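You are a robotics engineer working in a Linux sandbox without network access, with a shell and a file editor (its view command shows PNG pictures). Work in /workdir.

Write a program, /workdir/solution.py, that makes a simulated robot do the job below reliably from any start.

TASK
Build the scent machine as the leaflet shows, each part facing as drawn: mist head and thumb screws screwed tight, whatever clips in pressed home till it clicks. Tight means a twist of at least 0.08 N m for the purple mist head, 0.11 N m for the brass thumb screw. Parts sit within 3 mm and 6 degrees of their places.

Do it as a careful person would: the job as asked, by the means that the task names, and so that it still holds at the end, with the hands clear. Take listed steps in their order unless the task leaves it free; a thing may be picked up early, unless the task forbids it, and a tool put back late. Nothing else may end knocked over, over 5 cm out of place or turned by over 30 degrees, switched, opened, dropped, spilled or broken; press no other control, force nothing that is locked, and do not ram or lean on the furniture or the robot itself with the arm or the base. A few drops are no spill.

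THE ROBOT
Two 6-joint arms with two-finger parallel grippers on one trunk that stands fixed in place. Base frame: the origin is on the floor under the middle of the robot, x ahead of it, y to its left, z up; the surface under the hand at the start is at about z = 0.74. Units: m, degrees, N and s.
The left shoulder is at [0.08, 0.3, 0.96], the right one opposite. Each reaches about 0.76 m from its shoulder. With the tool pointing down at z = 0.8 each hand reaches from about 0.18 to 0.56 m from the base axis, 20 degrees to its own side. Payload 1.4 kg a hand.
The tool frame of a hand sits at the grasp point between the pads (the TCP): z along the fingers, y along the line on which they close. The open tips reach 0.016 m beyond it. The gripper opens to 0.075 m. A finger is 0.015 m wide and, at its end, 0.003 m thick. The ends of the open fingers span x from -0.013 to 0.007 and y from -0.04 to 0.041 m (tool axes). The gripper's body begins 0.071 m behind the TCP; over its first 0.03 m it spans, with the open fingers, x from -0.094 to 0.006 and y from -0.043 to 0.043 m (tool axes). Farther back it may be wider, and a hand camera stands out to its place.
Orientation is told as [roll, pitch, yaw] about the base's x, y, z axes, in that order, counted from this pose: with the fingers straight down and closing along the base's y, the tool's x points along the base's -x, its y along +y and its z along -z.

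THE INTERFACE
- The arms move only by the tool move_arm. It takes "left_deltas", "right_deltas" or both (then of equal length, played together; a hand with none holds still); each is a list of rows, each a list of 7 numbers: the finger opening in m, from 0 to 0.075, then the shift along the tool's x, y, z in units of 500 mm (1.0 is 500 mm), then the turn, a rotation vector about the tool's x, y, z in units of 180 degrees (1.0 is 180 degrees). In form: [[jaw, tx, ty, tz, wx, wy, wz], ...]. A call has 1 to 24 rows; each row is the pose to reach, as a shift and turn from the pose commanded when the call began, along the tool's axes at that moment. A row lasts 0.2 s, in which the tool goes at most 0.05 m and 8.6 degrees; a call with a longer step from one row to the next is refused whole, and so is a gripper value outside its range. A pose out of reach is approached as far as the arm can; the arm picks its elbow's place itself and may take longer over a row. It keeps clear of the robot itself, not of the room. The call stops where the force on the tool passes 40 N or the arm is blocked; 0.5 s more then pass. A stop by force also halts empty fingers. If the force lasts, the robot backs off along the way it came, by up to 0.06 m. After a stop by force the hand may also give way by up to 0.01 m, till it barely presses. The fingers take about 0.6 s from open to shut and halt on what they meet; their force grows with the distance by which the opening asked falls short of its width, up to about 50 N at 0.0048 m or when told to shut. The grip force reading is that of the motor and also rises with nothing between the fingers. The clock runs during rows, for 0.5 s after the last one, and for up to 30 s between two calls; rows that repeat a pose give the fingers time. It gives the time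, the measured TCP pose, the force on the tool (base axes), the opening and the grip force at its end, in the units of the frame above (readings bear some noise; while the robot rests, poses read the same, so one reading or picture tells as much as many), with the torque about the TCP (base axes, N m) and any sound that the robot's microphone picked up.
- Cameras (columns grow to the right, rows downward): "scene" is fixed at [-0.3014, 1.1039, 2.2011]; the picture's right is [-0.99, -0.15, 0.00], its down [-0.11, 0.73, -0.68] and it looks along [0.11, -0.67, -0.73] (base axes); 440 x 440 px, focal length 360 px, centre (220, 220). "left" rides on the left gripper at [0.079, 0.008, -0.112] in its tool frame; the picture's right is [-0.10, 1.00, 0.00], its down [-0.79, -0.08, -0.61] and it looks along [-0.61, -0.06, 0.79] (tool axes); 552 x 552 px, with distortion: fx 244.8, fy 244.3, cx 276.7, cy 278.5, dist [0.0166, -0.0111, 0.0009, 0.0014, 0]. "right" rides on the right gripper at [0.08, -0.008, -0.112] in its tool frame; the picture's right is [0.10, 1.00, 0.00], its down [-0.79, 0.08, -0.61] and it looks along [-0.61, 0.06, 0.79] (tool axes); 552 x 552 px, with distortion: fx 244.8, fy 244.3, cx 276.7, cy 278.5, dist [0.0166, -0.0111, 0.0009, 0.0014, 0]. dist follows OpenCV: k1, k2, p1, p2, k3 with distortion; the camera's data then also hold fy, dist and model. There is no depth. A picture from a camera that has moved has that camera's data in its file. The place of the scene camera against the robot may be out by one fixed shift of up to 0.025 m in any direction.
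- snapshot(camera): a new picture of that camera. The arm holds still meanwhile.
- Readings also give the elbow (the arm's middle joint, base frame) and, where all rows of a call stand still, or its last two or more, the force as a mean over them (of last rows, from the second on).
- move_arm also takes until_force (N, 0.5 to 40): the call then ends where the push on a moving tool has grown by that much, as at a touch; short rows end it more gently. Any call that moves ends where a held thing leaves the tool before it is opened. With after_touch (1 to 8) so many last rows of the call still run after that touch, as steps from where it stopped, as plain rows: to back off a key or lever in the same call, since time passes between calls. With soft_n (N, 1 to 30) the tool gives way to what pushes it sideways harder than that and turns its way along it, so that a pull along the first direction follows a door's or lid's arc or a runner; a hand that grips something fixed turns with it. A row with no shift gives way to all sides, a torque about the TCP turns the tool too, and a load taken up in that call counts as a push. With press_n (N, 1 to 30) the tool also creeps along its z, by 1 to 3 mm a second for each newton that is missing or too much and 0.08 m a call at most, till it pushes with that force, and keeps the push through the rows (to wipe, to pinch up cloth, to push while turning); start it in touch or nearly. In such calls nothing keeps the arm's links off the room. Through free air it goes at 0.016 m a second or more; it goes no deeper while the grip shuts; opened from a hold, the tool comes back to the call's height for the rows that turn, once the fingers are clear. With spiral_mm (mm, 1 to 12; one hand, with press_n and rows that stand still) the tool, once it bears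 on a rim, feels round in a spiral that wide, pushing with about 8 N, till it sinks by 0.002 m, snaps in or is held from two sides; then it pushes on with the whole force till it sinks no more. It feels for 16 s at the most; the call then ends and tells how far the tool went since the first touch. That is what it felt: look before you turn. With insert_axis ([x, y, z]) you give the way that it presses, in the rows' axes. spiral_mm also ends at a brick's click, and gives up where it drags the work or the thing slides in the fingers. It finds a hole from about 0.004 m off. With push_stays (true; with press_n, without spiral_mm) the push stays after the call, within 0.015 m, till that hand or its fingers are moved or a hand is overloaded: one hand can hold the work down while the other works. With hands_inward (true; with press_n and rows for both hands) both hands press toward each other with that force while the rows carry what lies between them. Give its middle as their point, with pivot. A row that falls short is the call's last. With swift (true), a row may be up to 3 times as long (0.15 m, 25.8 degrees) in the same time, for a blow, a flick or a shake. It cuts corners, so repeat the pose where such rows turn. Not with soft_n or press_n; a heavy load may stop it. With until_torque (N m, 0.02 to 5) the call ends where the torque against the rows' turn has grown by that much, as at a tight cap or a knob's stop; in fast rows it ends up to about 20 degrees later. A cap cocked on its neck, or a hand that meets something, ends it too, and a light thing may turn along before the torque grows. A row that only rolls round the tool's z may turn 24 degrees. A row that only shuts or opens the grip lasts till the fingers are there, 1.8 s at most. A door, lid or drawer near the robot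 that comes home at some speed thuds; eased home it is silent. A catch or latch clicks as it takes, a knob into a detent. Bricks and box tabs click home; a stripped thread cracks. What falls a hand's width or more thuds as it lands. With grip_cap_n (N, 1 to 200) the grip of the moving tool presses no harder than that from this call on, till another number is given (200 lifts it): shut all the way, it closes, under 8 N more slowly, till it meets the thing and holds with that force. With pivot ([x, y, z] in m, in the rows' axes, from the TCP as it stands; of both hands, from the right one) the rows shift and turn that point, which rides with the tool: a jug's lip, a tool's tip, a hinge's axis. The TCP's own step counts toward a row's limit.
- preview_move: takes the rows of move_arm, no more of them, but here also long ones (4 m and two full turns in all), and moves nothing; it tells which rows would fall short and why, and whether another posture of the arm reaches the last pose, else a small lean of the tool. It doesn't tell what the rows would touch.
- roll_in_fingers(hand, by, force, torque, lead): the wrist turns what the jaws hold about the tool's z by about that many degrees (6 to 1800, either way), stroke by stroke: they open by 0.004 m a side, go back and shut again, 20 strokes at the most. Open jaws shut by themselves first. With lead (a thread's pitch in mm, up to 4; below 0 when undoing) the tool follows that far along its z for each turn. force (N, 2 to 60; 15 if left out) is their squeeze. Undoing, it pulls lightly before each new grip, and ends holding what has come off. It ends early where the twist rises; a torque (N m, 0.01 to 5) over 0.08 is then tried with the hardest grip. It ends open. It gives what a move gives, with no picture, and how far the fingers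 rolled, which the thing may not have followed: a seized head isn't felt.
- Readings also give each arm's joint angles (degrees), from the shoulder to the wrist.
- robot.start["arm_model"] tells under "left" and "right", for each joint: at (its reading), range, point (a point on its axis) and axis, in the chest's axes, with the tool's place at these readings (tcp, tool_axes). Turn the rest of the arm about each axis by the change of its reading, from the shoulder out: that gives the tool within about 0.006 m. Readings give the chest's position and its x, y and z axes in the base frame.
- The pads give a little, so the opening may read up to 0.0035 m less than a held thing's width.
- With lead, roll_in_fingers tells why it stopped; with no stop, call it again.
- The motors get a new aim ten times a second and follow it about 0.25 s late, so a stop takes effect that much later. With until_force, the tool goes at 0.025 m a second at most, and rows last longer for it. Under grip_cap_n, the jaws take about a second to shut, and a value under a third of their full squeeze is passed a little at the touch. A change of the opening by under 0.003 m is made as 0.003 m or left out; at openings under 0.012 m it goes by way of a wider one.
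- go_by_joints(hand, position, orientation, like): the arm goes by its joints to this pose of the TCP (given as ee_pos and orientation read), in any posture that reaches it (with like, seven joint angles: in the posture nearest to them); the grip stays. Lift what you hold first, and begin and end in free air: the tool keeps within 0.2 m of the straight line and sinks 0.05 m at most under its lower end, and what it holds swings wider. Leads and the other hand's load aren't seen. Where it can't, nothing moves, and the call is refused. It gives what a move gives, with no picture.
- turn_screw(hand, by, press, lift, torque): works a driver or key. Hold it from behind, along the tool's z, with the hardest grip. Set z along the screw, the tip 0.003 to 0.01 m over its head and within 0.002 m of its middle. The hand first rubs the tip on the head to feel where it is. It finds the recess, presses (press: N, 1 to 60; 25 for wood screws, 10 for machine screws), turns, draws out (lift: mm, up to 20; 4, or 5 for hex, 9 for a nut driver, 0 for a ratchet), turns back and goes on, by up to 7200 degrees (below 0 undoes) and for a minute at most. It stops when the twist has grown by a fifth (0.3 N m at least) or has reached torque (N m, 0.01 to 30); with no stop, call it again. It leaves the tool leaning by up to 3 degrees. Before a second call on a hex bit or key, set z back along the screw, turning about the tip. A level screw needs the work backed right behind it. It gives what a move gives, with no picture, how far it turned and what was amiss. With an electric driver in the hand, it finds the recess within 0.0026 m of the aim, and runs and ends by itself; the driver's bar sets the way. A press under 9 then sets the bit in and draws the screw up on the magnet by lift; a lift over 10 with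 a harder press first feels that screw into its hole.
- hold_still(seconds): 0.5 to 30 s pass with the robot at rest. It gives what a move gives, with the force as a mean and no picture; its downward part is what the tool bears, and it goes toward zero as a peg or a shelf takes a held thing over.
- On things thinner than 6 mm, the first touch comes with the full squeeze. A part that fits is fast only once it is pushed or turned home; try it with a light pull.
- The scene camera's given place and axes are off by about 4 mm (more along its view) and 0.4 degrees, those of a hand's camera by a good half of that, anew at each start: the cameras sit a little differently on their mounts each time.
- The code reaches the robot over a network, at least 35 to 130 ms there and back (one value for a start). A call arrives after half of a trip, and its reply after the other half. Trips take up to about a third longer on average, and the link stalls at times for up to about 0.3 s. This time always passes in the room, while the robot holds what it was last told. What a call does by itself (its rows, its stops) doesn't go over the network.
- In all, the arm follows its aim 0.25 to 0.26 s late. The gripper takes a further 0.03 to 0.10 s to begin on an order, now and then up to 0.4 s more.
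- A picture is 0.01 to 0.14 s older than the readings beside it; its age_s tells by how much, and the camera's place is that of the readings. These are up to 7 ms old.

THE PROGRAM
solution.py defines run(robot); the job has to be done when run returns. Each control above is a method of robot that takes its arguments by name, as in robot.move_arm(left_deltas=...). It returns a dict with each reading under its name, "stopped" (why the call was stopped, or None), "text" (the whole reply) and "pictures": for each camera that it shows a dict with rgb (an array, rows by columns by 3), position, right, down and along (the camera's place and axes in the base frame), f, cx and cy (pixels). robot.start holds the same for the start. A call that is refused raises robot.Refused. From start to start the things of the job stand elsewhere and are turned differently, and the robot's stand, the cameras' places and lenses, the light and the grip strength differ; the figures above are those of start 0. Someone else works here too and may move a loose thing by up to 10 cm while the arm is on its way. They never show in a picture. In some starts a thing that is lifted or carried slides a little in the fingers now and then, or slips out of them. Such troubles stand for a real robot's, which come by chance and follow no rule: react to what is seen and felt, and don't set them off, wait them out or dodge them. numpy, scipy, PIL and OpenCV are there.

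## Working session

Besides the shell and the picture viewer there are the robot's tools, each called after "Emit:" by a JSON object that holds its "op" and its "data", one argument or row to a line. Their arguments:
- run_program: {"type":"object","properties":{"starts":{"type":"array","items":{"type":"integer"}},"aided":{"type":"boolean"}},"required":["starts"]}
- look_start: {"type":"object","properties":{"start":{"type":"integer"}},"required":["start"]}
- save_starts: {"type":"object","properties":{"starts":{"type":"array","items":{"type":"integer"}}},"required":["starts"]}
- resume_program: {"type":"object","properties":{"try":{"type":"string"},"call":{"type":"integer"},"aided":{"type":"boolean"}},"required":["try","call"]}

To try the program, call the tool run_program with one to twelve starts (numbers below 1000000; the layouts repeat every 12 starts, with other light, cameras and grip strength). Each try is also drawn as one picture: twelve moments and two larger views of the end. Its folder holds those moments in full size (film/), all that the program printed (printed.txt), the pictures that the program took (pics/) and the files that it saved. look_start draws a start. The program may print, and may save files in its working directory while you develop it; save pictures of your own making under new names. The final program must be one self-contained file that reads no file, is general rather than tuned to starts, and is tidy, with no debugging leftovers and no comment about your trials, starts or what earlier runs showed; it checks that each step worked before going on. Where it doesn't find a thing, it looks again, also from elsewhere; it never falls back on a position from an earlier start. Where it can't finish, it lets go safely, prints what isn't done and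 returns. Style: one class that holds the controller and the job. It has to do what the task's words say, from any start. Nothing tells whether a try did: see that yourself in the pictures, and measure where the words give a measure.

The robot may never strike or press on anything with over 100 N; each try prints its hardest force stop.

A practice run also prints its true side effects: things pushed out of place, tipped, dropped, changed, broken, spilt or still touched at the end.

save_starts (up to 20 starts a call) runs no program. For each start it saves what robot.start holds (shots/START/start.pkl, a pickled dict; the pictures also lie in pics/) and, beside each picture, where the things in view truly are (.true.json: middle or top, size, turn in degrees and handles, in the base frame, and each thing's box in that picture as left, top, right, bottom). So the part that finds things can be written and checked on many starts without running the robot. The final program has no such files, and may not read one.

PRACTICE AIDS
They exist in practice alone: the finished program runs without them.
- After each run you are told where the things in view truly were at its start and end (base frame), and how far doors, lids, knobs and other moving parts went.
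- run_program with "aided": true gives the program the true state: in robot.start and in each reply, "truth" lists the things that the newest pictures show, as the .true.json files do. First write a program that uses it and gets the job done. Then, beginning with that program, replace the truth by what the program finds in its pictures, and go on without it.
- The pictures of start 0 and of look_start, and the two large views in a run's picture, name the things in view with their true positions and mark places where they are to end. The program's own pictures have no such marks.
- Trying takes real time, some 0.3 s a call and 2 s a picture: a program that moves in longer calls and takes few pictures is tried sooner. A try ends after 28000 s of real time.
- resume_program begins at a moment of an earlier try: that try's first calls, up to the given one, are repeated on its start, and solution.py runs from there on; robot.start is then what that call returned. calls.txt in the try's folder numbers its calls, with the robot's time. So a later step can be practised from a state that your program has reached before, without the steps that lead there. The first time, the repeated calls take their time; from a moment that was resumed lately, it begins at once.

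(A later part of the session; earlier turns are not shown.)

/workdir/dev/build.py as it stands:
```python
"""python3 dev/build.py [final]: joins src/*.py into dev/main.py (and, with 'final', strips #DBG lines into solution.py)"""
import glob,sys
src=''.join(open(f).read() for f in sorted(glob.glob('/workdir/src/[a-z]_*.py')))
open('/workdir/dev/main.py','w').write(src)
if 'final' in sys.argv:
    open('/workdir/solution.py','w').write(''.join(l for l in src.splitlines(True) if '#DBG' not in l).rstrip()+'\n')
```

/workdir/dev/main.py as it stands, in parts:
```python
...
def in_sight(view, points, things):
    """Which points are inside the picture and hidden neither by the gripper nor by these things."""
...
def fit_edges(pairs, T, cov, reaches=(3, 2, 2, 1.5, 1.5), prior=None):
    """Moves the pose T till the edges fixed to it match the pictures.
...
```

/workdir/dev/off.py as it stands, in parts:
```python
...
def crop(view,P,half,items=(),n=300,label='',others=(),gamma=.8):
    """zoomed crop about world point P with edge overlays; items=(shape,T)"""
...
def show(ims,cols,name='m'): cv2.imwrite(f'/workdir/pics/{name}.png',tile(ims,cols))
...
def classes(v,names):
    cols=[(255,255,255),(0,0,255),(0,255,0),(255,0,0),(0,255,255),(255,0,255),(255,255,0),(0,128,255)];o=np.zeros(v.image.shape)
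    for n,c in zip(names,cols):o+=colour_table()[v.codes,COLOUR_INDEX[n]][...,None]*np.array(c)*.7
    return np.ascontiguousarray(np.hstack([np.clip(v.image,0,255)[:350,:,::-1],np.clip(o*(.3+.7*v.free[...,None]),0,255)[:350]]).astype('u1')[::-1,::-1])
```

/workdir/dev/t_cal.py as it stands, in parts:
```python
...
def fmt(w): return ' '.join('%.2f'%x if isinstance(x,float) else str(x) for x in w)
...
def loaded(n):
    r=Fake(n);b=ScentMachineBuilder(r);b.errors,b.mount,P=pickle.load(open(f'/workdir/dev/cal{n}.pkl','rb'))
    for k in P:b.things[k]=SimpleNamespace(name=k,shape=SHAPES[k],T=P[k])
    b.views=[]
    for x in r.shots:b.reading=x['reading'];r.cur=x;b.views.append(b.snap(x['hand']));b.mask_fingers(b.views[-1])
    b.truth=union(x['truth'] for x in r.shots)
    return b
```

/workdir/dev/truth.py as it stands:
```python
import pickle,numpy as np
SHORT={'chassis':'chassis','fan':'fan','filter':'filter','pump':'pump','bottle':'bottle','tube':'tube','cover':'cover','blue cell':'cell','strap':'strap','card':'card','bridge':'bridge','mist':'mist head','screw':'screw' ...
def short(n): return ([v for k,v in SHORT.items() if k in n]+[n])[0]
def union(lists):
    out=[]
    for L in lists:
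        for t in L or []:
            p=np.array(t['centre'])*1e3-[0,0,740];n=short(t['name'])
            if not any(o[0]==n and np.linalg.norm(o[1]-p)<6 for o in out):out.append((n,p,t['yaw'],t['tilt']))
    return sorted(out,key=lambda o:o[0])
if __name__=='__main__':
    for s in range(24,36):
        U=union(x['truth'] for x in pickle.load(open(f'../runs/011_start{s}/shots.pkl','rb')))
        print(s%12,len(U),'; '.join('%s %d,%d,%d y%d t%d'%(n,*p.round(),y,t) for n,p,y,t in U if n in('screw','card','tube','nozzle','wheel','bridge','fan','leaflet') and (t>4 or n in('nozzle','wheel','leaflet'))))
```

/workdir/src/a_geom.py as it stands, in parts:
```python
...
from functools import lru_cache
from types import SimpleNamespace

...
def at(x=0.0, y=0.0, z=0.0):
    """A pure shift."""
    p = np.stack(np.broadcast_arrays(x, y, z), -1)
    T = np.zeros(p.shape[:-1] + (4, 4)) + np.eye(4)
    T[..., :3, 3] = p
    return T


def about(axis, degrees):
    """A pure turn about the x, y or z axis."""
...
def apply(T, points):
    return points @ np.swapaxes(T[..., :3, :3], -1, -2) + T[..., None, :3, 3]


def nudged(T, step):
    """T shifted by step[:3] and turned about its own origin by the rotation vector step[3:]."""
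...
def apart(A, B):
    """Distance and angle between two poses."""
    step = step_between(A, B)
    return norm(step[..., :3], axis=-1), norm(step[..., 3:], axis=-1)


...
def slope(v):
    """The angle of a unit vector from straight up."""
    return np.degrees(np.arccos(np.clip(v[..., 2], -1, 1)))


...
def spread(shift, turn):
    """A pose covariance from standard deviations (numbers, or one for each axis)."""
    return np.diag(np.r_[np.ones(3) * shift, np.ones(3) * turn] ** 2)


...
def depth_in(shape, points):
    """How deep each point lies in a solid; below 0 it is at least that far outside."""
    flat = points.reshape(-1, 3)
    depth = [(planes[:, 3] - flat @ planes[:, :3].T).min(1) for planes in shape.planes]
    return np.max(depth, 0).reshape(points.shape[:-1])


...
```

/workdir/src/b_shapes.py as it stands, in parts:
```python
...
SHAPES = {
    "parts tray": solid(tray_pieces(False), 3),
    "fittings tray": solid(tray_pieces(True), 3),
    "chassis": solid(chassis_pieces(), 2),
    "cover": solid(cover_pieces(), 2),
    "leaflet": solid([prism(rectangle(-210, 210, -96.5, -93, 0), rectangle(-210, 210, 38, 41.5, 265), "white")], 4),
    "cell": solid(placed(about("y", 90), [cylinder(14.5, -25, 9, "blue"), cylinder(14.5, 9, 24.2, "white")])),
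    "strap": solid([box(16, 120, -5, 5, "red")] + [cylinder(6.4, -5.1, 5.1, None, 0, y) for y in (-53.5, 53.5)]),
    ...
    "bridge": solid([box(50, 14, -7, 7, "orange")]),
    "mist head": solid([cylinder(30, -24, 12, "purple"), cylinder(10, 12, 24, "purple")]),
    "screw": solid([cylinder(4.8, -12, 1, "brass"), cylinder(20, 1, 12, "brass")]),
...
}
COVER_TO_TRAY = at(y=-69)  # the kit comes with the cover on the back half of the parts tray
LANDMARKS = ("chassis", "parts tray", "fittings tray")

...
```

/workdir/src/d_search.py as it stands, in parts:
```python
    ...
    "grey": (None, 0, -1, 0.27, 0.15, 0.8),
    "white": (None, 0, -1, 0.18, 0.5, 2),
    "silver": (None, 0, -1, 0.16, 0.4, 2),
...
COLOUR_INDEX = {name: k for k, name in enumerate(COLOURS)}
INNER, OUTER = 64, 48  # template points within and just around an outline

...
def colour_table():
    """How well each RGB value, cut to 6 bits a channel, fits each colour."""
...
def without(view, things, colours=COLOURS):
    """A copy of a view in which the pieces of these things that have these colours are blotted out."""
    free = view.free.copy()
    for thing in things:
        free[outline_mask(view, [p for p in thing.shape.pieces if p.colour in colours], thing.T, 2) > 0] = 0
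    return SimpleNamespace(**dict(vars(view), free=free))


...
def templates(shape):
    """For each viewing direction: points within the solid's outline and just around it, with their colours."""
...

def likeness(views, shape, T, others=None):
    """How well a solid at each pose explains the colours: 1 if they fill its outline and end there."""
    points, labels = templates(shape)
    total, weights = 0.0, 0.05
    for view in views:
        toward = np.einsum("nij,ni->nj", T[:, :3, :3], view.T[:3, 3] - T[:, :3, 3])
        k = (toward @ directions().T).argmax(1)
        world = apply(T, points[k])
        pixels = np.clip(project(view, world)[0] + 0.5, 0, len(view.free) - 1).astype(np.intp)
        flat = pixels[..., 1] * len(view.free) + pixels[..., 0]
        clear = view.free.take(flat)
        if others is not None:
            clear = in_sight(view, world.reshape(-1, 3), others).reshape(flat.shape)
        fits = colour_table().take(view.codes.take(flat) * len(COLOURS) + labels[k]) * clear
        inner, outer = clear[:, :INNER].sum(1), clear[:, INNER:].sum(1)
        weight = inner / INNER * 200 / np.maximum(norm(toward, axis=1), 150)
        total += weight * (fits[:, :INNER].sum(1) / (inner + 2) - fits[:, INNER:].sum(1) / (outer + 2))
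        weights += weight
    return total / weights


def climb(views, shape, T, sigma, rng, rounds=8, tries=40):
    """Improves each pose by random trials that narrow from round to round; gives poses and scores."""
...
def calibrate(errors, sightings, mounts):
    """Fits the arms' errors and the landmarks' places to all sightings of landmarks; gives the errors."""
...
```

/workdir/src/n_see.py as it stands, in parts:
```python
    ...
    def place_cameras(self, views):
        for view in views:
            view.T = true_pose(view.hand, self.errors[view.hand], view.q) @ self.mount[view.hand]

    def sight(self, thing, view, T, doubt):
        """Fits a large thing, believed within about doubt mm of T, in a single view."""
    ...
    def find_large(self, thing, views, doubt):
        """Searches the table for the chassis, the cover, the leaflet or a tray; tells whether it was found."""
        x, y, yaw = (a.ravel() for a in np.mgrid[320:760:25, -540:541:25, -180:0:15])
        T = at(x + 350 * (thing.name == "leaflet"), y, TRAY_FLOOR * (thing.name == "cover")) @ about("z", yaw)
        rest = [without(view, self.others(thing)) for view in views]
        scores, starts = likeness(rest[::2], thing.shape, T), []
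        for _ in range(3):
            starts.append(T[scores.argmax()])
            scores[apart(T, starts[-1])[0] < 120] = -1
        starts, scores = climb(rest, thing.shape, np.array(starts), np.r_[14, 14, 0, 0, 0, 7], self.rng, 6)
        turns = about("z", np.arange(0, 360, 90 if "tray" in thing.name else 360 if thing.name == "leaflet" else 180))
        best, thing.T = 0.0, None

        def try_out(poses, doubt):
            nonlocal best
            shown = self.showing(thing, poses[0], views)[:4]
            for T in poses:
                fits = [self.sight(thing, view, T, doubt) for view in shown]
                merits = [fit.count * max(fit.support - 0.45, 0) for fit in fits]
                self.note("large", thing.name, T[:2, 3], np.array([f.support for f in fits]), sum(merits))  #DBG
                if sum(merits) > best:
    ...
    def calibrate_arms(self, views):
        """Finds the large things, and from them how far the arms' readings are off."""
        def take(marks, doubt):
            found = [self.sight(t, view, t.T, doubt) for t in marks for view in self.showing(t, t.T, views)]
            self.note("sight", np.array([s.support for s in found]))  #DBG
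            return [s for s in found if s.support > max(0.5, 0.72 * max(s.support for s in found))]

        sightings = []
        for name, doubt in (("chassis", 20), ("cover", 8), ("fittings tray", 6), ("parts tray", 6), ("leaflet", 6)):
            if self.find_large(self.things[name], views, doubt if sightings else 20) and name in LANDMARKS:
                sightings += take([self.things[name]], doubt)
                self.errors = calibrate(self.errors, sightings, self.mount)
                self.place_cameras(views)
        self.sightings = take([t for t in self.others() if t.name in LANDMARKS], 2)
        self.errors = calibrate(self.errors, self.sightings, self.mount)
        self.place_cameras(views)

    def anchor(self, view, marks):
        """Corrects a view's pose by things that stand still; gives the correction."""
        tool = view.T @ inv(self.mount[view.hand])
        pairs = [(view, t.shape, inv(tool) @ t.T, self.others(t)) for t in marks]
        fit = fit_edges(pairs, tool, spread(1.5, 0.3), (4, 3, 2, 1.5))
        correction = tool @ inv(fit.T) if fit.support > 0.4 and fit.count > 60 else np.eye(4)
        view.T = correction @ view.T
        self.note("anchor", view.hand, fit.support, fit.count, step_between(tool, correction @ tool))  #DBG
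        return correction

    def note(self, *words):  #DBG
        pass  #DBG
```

View /workdir/pics/m.png

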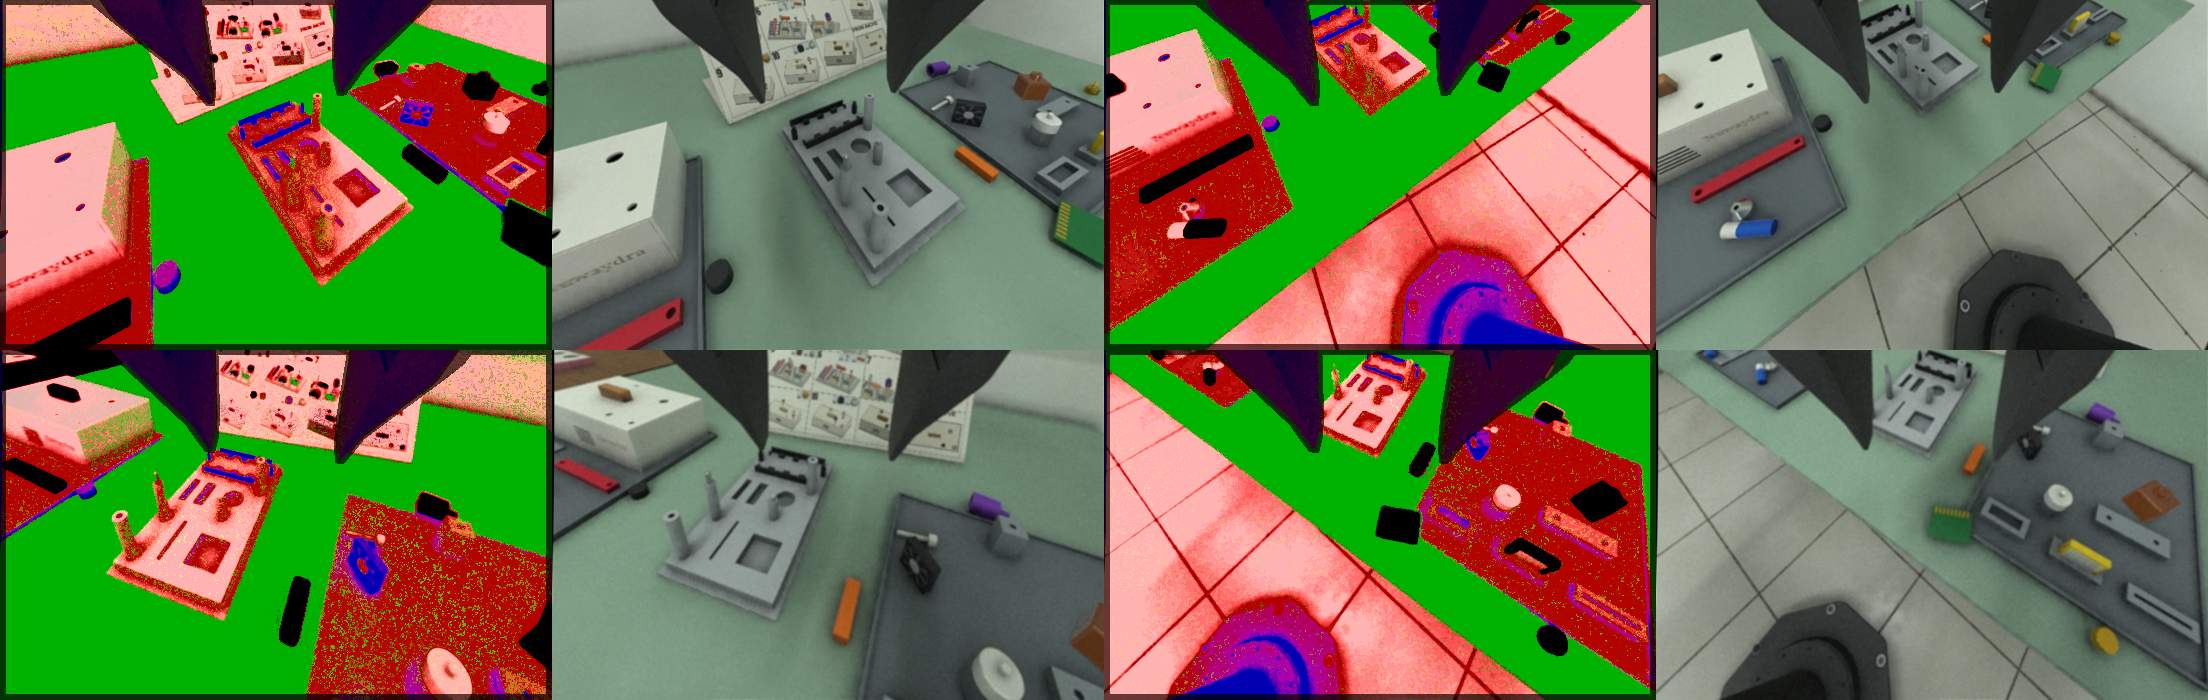

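```bash
cd /workdir; export OMP_NUM_THREADS=1; python3 - <<'E'
p='src/n_see.py';s=open(p).read()
s=s.replace("-540:541:25, -180:0:15])","-540:541:25, -180:180 if thing.name == \"chassis\" else 0:15])")
s=s.replace('''        turns = about("z", np.arange(0, 360, 90 if "tray" in thing.name else 360 if thing.name == "leaflet" else 180))
        best, thing.T = 0.0, None
''','''        if thing.name == "leaflet":
            thing.T = starts[scores.argmax()] if scores.max() > 0.25 else None
            return thing.T is not None
        turns = about("z", np.arange(0, 360, 90 if "tray" in thing.name else 180))
        best, thing.T = 0.0, None
''')
s=s.replace('''        self.errors = calibrate(self.errors, self.sightings, self.mount)
        self.place_cameras(views)

''','''        self.errors = calibrate(self.errors, self.sightings, self.mount)
        self.place_cameras(views)
        for view in views:
            self.anchor(view, self.landmarks())

    def landmarks(self):
        return [t for t in self.others() if t.name in LANDMARKS]

    def judge(self, part, views, T, cov, reaches=(3, 2, 2, 1.5, 1.5)):
        """Fits a part's edges, starting at T, and rates the result by edges and colours together."""
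        others = self.others(part)
        fit = fit_edges([(view, part.shape, np.eye(4), others) for view in views], T, cov, reaches)
        fit.likeness = likeness(views, part.shape, fit.T[None], others)[0]
        sunk = max(0.0, -2 - apply(fit.T, part.shape.corners)[:, 2].min())
        fit.merit = fit.support + fit.likeness - 0.03 * sunk
        return fit

    def seeing(self, point, views, part, count=5):
        """The nearest views that have a point in sight."""
        others = self.others(part)
        around = point + np.array([(0, 0, 4), (9, 0, 4), (-9, 0, 4), (0, 9, 4), (0, -9, 4)])
        views = sorted(views, key=lambda view: norm(view.T[:3, 3] - point))
        return list(islice((view for view in views if in_sight(view, around, others).mean() > 0.5), count))

    def fit_about(self, part, views, point):
        """The pose in which a part best explains what the views show around a point of its colour."""
        turns = np.r_[nudged(np.eye(4), np.c_[np.zeros((300, 3)), Rotation.random(300, self.rng).as_rotvec(True)]),
                      (about("z", np.arange(0, 360, 15))[:, None] @ RESTING).reshape(-1, 4, 4)]
        T = at(*(point + self.rng.normal(size=(len(turns), 3)) * 2).T) @ turns @ at(*-colour_middle(part.shape))
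        T = T[np.argsort(-likeness(views, part.shape, T))[:10]]
        T, scores = climb(views, part.shape, T, np.r_[4, 4, 4, 14, 14, 14], self.rng, 5, 24)
        if scores.max() < 0.12:
            return None
        T = T[np.argsort(-scores)[:3]]
        T = np.r_[T, T[0] @ about("x", [90, 180, 270]), T[0] @ about("y", [90, 180, 270]), T[0] @ about("z", [90, 180])]
        T, scores = climb(views, part.shape, T, np.r_[2, 2, 2, 6, 6, 6], self.rng, 4, 20)
        order = [k for k in np.argsort(-scores)[:5] if scores[k] > 0.8 * scores.max()]
        return max((self.judge(part, views, T[k], spread(3, 8)) for k in order), key=lambda fit: fit.merit)

    def search(self, parts, views):
        """Searches the views for parts whose place is not known, the most striking colours first."""
        x, y = np.mgrid[280:800:5, -680:680:5]
        ground = self.relief(*[t for t in self.others() if t.name == "leaflet"]).height(np.stack([x, y], -1))
        points = np.stack(np.broadcast_arrays(x[..., None], y[..., None], ground[..., None] + [7, 18, 32]), -1)
        spots = [(np.clip(pixels + 0.5, 0, len(view.free) - 1).astype("i2"), 1e5 / np.maximum(depth, 200) ** 2)
                 for view, (pixels, depth) in ((view, project(view, points)) for view in views)]
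        for kind in sorted({part.kind for part in parts}, key=list(SHAPES).index):
            wanted = [part for part in parts if part.kind == kind]
            colour = main_colour(wanted[0].shape)
            rest = [without(without(view, self.others(), CONFUSED.get(colour, [colour])),
                            [t for t in self.others() if t.name == "leaflet"]) for view in views]
            votes, weights = 0.0, 0.7
            for view, (k, weight) in zip(rest, spots):
                fits = cv2.blur(colour_table()[view.codes, COLOUR_INDEX[colour]], (3, 3))
                weight = weight * view.free[k[..., 1], k[..., 0]]
                votes, weights = votes + weight * fits[k[..., 1], k[..., 0]], weights + weight
            votes = (votes / weights).astype("f4") ** 2
            votes = cv2.GaussianBlur(votes, (0, 0), wanted[0].shape.radius / 30) - cv2.blur(votes, (15, 15))
            found = []
            for _ in range(len(wanted) + 4):
                k = np.unravel_index(votes.argmax(), votes.shape)
                if votes[k] < 0.02 or sum(fit.merit > SURE for fit in found) >= len(wanted):
                    break
                point, shown = points[k], self.seeing(points[k], rest, wanted[0])
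                votes[np.hypot(x - point[0], y - point[1]) < 14] = 0
                fit = self.fit_about(wanted[0], shown, point) if shown else None
                self.note("spot", kind, point, len(shown), fit and (fit.T[:3, 3], round(fit.support, 2), round(fit.likeness, 2)))  #DBG
                if fit and fit.merit > LIKELY and all(apart(fit.T, other.T)[0] > 10 for other in found):
                    found.append(fit)
                    ghost = SimpleNamespace(shape=wanted[0].shape, T=fit.T)
                    votes[(depth_in(ghost.shape, apply(inv(fit.T), points)) > -4).any(-1)] = 0
                    rest = [without(view, [ghost]) for view in rest] if len(wanted) > 1 else rest
            for part, fit in zip(wanted, sorted(found, key=lambda fit: -fit.merit)):
                part.T, part.cov = fit.T, fit.cov
                part.fit = fit  #DBG

    def relief(self, *left_out):
        return Relief(self.others(*left_out))

''')
open(p,'w').write(s)
p='src/d_search.py';s=open(p).read()
s=s.replace('''INNER, OUTER =''','''CONFUSED = {"white": ["white", "silver"], "silver": ["white", "silver"], "brass": ["brass", "yellow", "gold"]}
SURE, LIKELY = 1.35, 0.8  # merits of a fit, of at most 2
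RESTING = np.r_[about("x", [0, 90, 180, 270]), about("y", [90, 270])]
INNER, OUTER =''')
s=s.replace('''def likeness(''','''def main_colour(shape):
    return next(piece.colour for piece in shape.pieces if piece.colour not in (None, "grey"))


def colour_middle(shape):
    points, labels = templates(shape)
    return points[:, :INNER][labels[:, :INNER] == COLOUR_INDEX[main_colour(shape)]].mean(0)


def likeness(''')
s=s.replace('''"white": (None, 0, -1, 0.18, 0.5, 2),''','''"white": (None, 0, -1, 0.18, 0.58, 2),''')
open(p,'w').write(s)
p='src/a_geom.py';s=open(p).read()
s=s.replace("from types","from itertools import islice\nfrom types")
open(p,'w').write(s)
open('src/e_plan.py','w').write('''# ---------------------------------------------------------------- room for the gripper

MAP_CORNER, MAP_SIZE = np.array([150.0, -800.0]), (900, 1600)  # one cell a millimetre


class Relief:
    """The height of the highest thing over each spot of the table."""

    def __init__(self, things):
        self.cells = np.zeros(MAP_SIZE, "u1")
        slices = []
        for thing in things:
            for piece in thing.shape.pieces:
                corners = apply(thing.T, piece.corners)
                if np.ptp(corners[1, :, 2]) + np.ptp(corners[0, :, 2]) > 2 or thing.name == "leaflet":
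                    corners = np.concatenate([np.linspace(c, np.roll(c, 1, 0), 12) for c in (*corners, corners)], None)
                corners = corners.reshape(-1, 3)
                top = corners[:, 2].max()
                slices += [(z, corners[corners[:, 2] > z - 3.1, :2]) for z in np.arange(top, 0, -3)[::-1]
                           if z == top or (np.abs(corners[:, 2] - z + 1.5) < 1.6).any()]
        for z, corners in sorted(slices, key=lambda s: s[0]):
            outline = cv2.convexHull(np.round(8 * (corners - MAP_CORNER)[:, ::-1]).astype("i4"))
            cv2.fillConvexPoly(self.cells, outline, int(min(round(z), 255)), shift=3)

    def height(self, points):
        k = np.clip(points[..., :2] - MAP_CORNER + 0.5, 0, np.subtract(MAP_SIZE, 1)).astype(np.intp)
        return self.cells[k[..., 0], k[..., 1]]


''')
p='src/b_shapes.py';s=open(p).read()
# search order: striking colours first
import re
a=s.index('    "cell": solid');b=s.index('}\nCOVER_TO')
ent=re.split(r'(?m)^(?=    "[a-z ]+": solid)',s[a:b])[1:]
D={e.split('"')[1]:e for e in ent}
s=s[:a]+''.join(D[k] for k in('strap','cell','mist head','card','bridge','bottle','filter','screw','fan','wheel','pump','tube','nozzle'))+s[b:]
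open(p,'w').write(s)
E
cd dev; python3 build.py; cat > t_find.py <<'E'
from t_cal import *
KINDS=['cell']*4+['card','strap','filter','fan','bottle','pump','tube','bridge','mist head','screw','screw','wheel','nozzle']
def found(n,verbose=False):
    b=loaded(n)
    for v in b.views:b.anchor(v,b.landmarks())
    if verbose:b.note=lambda *w:print(fmt(w))
    P=[SimpleNamespace(name=k+str(i),kind=k,shape=SHAPES[k],T=None) for i,k in enumerate(KINDS)]
    for p in P:b.things[p.name]=p
    t=time.time();b.search(P,b.views);b.t=time.time()-t;b.P=P
    return b
def gauge(b):
    A=np.array([[p for n,p,y,_ in b.truth if n==k][0][:2] for k in('chassis','cover','filter')]);B=np.array([b.things[k].T[:2,3] for k in('chassis','cover','filter6')])
    M=cv2.estimateAffinePartial2D(A,B,ransacReprojThreshold=50)[0];return lambda p:np.r_[M@np.r_[p[:2],1],p[2]]
if __name__=='__main__':
  for n in sys.argv[1:]:
    b=found(n,len(sys.argv)==2);g=gauge(b);out=[]
    for p in b.P:
        if p.T is None:out.append(p.kind+' MISSING');continue
        c=[(norm(g(x)-p.T[:3,3]),t) for k,x,y,t in b.truth if k==p.kind];e,t=min(c) if c else (-1,-1)
        mt=slope(p.T[:3,2]);bad=e>9 or e<0 or p.fit.merit<1.1
        if bad:out.append('%s e%.0f tilt %.0f/%.0f sup %.2f like %.2f'%(p.kind,e,mt,t,p.fit.support,p.fit.likeness))
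    print(n,'%.1fs'%b.t,'; '.join(out))
    pickle.dump({p.name:p.T for p in b.P},open(f'parts{n}.pkl','wb'))
    if len(sys.argv)==2:show([crop(v,p.T[:3,3],max(p.shape.radius*1.2,25),[(p.shape,p.T)],160,others=b.others(),label=p.kind) for p in b.P if p.T is not None for v in (b.seeing(p.T[:3,3],b.views,p)*2)[:2]],10)
E
(python3 t_cal.py 24 25 26 27 28 29 > /tmp/a & python3 t_cal.py 30 31 32 33 34 35 >/tmp/b; wait); cat /tmp/a /tmp/b | sed 's/array//g;s/\.0\b//g' | grep -v ^start | sed "s/.*'cov'/cov/;s/\] \[.*//" | paste - - | cut -c1-190; python3 t_find.py 24 | sed 's/np.float64//g;s/array//g'
```

```text
cov, ([571, 195, 6], -89)), ('fit', ([523, -439, 0], -89.3)), ('par', ([502, 193, 0], -89.3)), ('lea', ([806, -115, 0], -83.8))	  anchor rms [0.19 0.39 0.45 0.1  0.08 0.05]
cov, ([625, 228, 6], -91)), ('fit', ([550, -380, 0], -90.6)), ('par', ([558, 229, 0], -90.9)), ('lea', ([876, -50, 0], -92.3))	  anchor rms [0.17 0.5  0.44 0.13 0.06 0.04]
cov, ([635, 329, 6], -90.5)), ('fit', ([563, -278, 0], -90.2)), ('par', ([563, 331, 0], -90.5)), ('lea', ([901, -34, 0], -77.9))	  anchor rms [0.18 0.4  0.53 0.12 0.05 0.03]
cov, ([567, 198, 6], -87.6)), ('fit', ([514, -394, 0], -86.6)), ('par', ([495, 201, 0], -87.9)), ('lea', ([836, -231, 0], -78.4))	  anchor rms [0.9  0.28 0.55 0.11 0.31 0.02]
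cov, False), ('fit', ([540, -380, 0], -90.3)), ('par', ([544, 234, 0], -92.7)), ('lea', ([687, 136, 0], -88.7))	  anchor rms [0.18 0.19 0.16 0.05 0.03 0.02]
cov, ([613, 193, 6], -89.1)), ('fit', ([540, -420, 0], -89.4)), ('par', ([543, 191, 0], -89.3)), ('lea', ([856, -53, 0], -85))	  anchor rms [0.11 0.11 0.14 0.03 0.03 0.01]
cov, ([634, 372, 6], -91.8)), ('fit', ([548, -236, 0], -91.5)), ('par', ([564, 374, 0], -91.7)), ('lea', ([880, 50, 0], -67.8))	  anchor rms [0.24 0.25 0.13 0.06 0.07 0.02]
cov, ([623, 288, 6], -90)), ('fit', ([582, -335, 0], -87.8)), ('par', ([553, 284, 0], -90.3)), ('lea', ([852, 29, 0], -89.9))	  anchor rms [0.2  0.51 0.31 0.1  0.06 0.04]
cov, ([615, 358, 6], -88.3)), ('fit', ([574, -285, 0], -89.2)), ('par', ([541, 355, 0], -88.4)), ('lea', ([879, -50, 0], -100.8))	  anchor rms [0.36 0.54 0.6  0.16 0.11 0.09]
cov, False), ('fit', ([544, -377, 0], -90.2)), ('par', ([543, 233, 0], -91)), ('lea', ([682, 175, 0], -91.3))	  anchor rms [0.33 0.66 0.31 0.15 0.09 0.06]
cov, ([585, 234, 6], -90.6)), ('fit', ([510, -375, 0], -90.1)), ('par', ([511, 235, 0], -90.4)), ('lea', ([850, -95, 0], -105.6))	  anchor rms [0.28 0.47 0.46 0.13 0.1  0.02]
cov, ([621, 383, 6], -90.5)), ('fit', ([548, -226, 0], -90.3)), ('par', ([548, 381, 0], -90.7)), ('lea', ([880, 96, 0], -103.7))	  anchor rms [0.25 0.32 0.61 0.11 0.1  0.02]
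spot strap [465 175  13] 5 (([466.77, 171.05,  11.1 ]), (0.61), (0.64))
spot strap [470 105  13] 5 (([467.45, 116.65,  12.79]), (0.57), (0.63))
spot strap [455 125  38] 5 (([466.46, 131.46,  19.13]), (0.72), (0.72))
spot cell [435  95  13] 5 (([428.41, 111.34,  16.01]), (0.8), (0.71))
spot cell [410 180  13] 5 (([419.13, 186.87,  13.3 ]), (0.85), (0.74))
spot cell [335 320   7] 5 (([340.18, 306.14,   5.88]), (0.94), (0.77))
spot cell [445 290  18] 5 (([445.77, 275.91,  15.66]), (0.95), (0.77))
spot mist head [ 595 -330   38] 5 (([ 599.36, -325.09,   23.91]), (0.63), (0.75))
spot card [ 370 -540   32] 3 (([ 371.97, -546.56,   16.79]), (0.63), (0.6))
spot card [ 365 -520   32] 3 (([ 368.72, -534.93,   27.11]), (0.57), (0.51))
spot card [ 370 -575    7] 4 (([ 371.89, -557.19,   -0.84]), (0.44), (0.46))
spot card [ 350 -520   32] 3 (([ 365.87, -535.37,   24.86]), (0.22), (0.49))
spot bridge [ 470 -395   13] 4 (([ 470.54, -406.84,   12.64]), (0.93), (0.5))
spot bottle [ 580 -425   13] 4 (([ 577.8 , -425.77,   19.06]), (0.68), (0.72))
spot bottle [ 590 -445   13] 5 (([ 586.29, -434.2 ,   13.94]), (0.44), (0.65))
spot bottle [ 565 -405   38] 4 (([ 577.82, -426.04,   30.  ]), (0.54), (0.65))
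spot bottle [555 200 100] 4 (([563.32, 204.86,  95.97]), (0.16), (0.19))
spot bottle [ 465 -385   13] 4 (([ 469.33, -397.44,   13.95]), (0.18), (0.22))
spot filter [ 420 -435   50] 4 (([ 421.77, -440.71,   32.24]), (0.62), (0.44))
spot filter [ 435 -450   13] 4 (([ 426.24, -443.26,   25.  ]), (0.63), (0.32))
spot filter [ 435 -435   13] 4 (([ 428.81, -435.32,   27.21]), (0.52), (0.37))
spot filter [ 355 -445   18] 4 None
spot filter [ 425 -465   36] 4 (([ 426.61, -452.54,   35.02]), (0.48), (0.3))
spot screw [ 355 -445   18] 4 (([ 353.93, -442.86,   23.86]), (0.56), (0.62))
spot screw [ 650 -495   24] 2 (([ 653.09, -496.04,   16.74]), (0.79), (0.65))
spot screw [ 635 -490   38] 1 None
spot screw [ 670 -505    7] 0 None
spot screw [ 680 -515    7] 2 None
spot screw [ 645 -480   38] 1 None
spot fan [ 535 -275   32] 5 (([ 531.37, -276.02,   20.62]), (0.83), (0.67))
spot wheel [ 555 -110   24] 5 (([ 560.09, -107.24,   20.16]), (0.32), (0.2))
spot wheel [340 190   7] 5 (([339.35, 181.63,   6.66]), (0.74), (0.46))
spot wheel [ 280 -210   32] 2 (([ 282.27, -205.96,   36.17]), (0.1), (0.26))
spot wheel [280 245  32] 2 (([281.27, 239.96,  33.85]), (0.18), (0.09))
spot wheel [ 280 -225   32] 2 (([ 281.96, -225.6 ,   36.97]), (0.11), (0.22))
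spot pump [ 280 -340   18] 3 (([ 292.61, -339.15,   12.3 ]), (0.16), (0.22))
spot pump [ 640 -390   38] 4 (([ 638.32, -389.93,   36.1 ]), (0.51), (0.48))
spot pump [ 310 -680    7] 2 (([ 310.85, -688.75,    5.11]), (0.18), (0.3))
spot pump [ 310 -665   32] 2 (([ 303.53, -668.79,   25.16]), (0.09), (0.37))
spot pump [ 295 -680   18] 2 (([ 311.23, -685.72,    7.36]), (0.17), (0.28))
spot tube [ 280 -340   18] 3 (([ 267.72, -340.9 ,   21.75]), (0.12), (0.17))
spot tube [ 310 -680   18] 2 (([ 316.5 , -676.14,   22.55]), (0.22), (0.26))
spot tube [ 310 -665   32] 2 (([ 315.76, -673.04,   33.69]), (0.26), (0.27))
spot tube [ 295 -680   18] 2 (([ 303.62, -661.1 ,   13.55]), (0.24), (0.24))
spot tube [ 310 -635   18] 2 (([ 307.88, -640.89,   13.62]), (0.22), (0.26))
spot nozzle [450 -30  24] 5 (([452.46, -30.8 ,  28.16]), (0.1), (0.82))
spot nozzle [ 560 -185   24] 5 (([ 558.35, -177.05,   23.41]), (0.2), (0.71))
spot nozzle [ 510 -190   24] 5 (([ 507.88, -195.31,   27.32]), (0.17), (0.87))
spot nozzle [ 495 -190   24] 5 (([ 496.82, -188.85,   29.18]), (0.17), (0.86))
spot nozzle [ 305 -190   32] 4 (([ 315.08, -190.17,   34.58]), (0.04), (0.82))
24 12.2s card e11 tilt 88/95 sup 0.63 like 0.60; strap e11 tilt 16/0 sup 0.72 like 0.72; filter e4 tilt 89/0 sup 0.62 like 0.44; bottle e10 tilt 177/0 sup 0.68 like 0.72; pump e5 tilt 147/0 sup 0.51 like 0.48; tube MISSING; screw e12 tilt 176/0 sup 0.56 like 0.62; nozzle e546 tilt 166/0 sup 0.17 like 0.87
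```

View /workdir/pics/m.png

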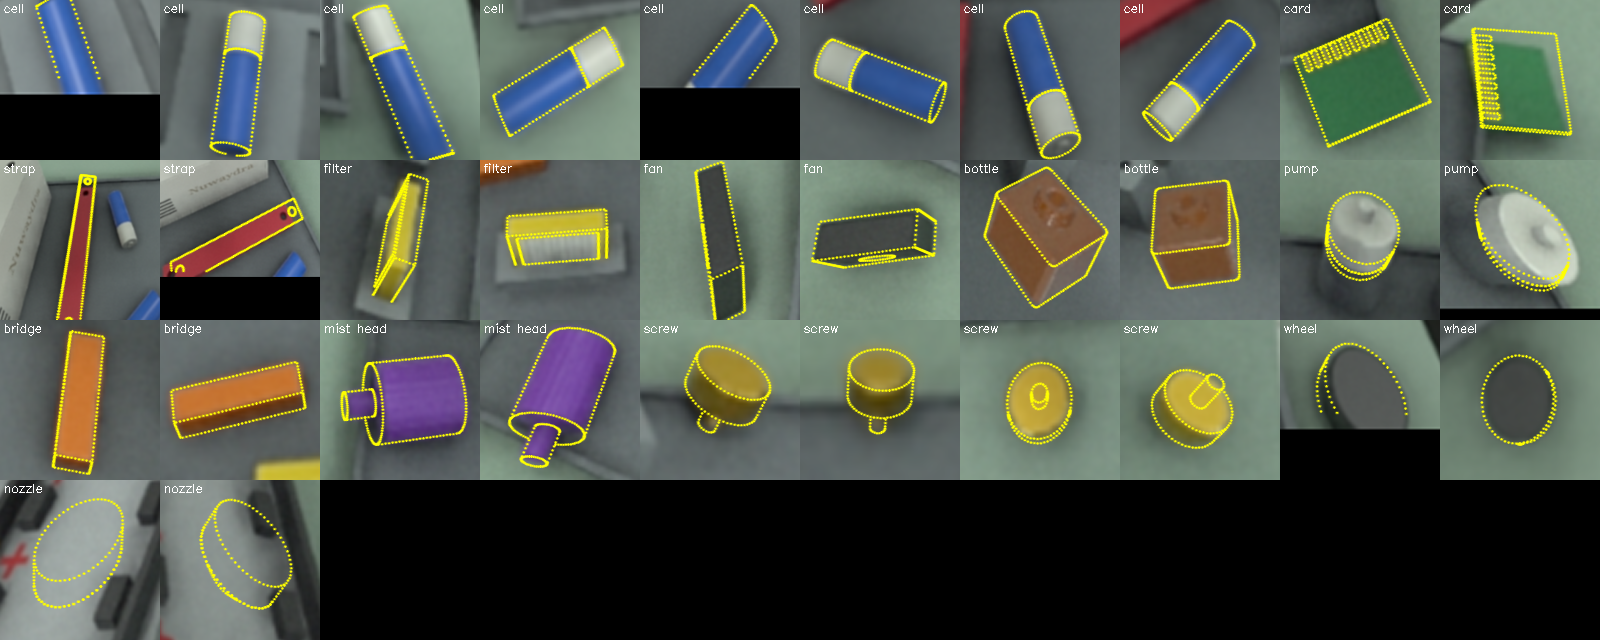

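```bash
cd /workdir/dev; export OMP_NUM_THREADS=1; python3 t_cal.py 28 | grep 'large cover'; python3 - <<'E'
from t_cal import *
b=loaded(28)
show([classes(b.views[k],['white','grey','table','black']) for k in (1,2,5,3)],2)
E
```

```text
large cover [632.51 246.93] [0.27 0.25 0.3  0.4 ] 0.00
large cover [632.51 246.93] [0.29 0.26 0.27 0.39] 0.00
```

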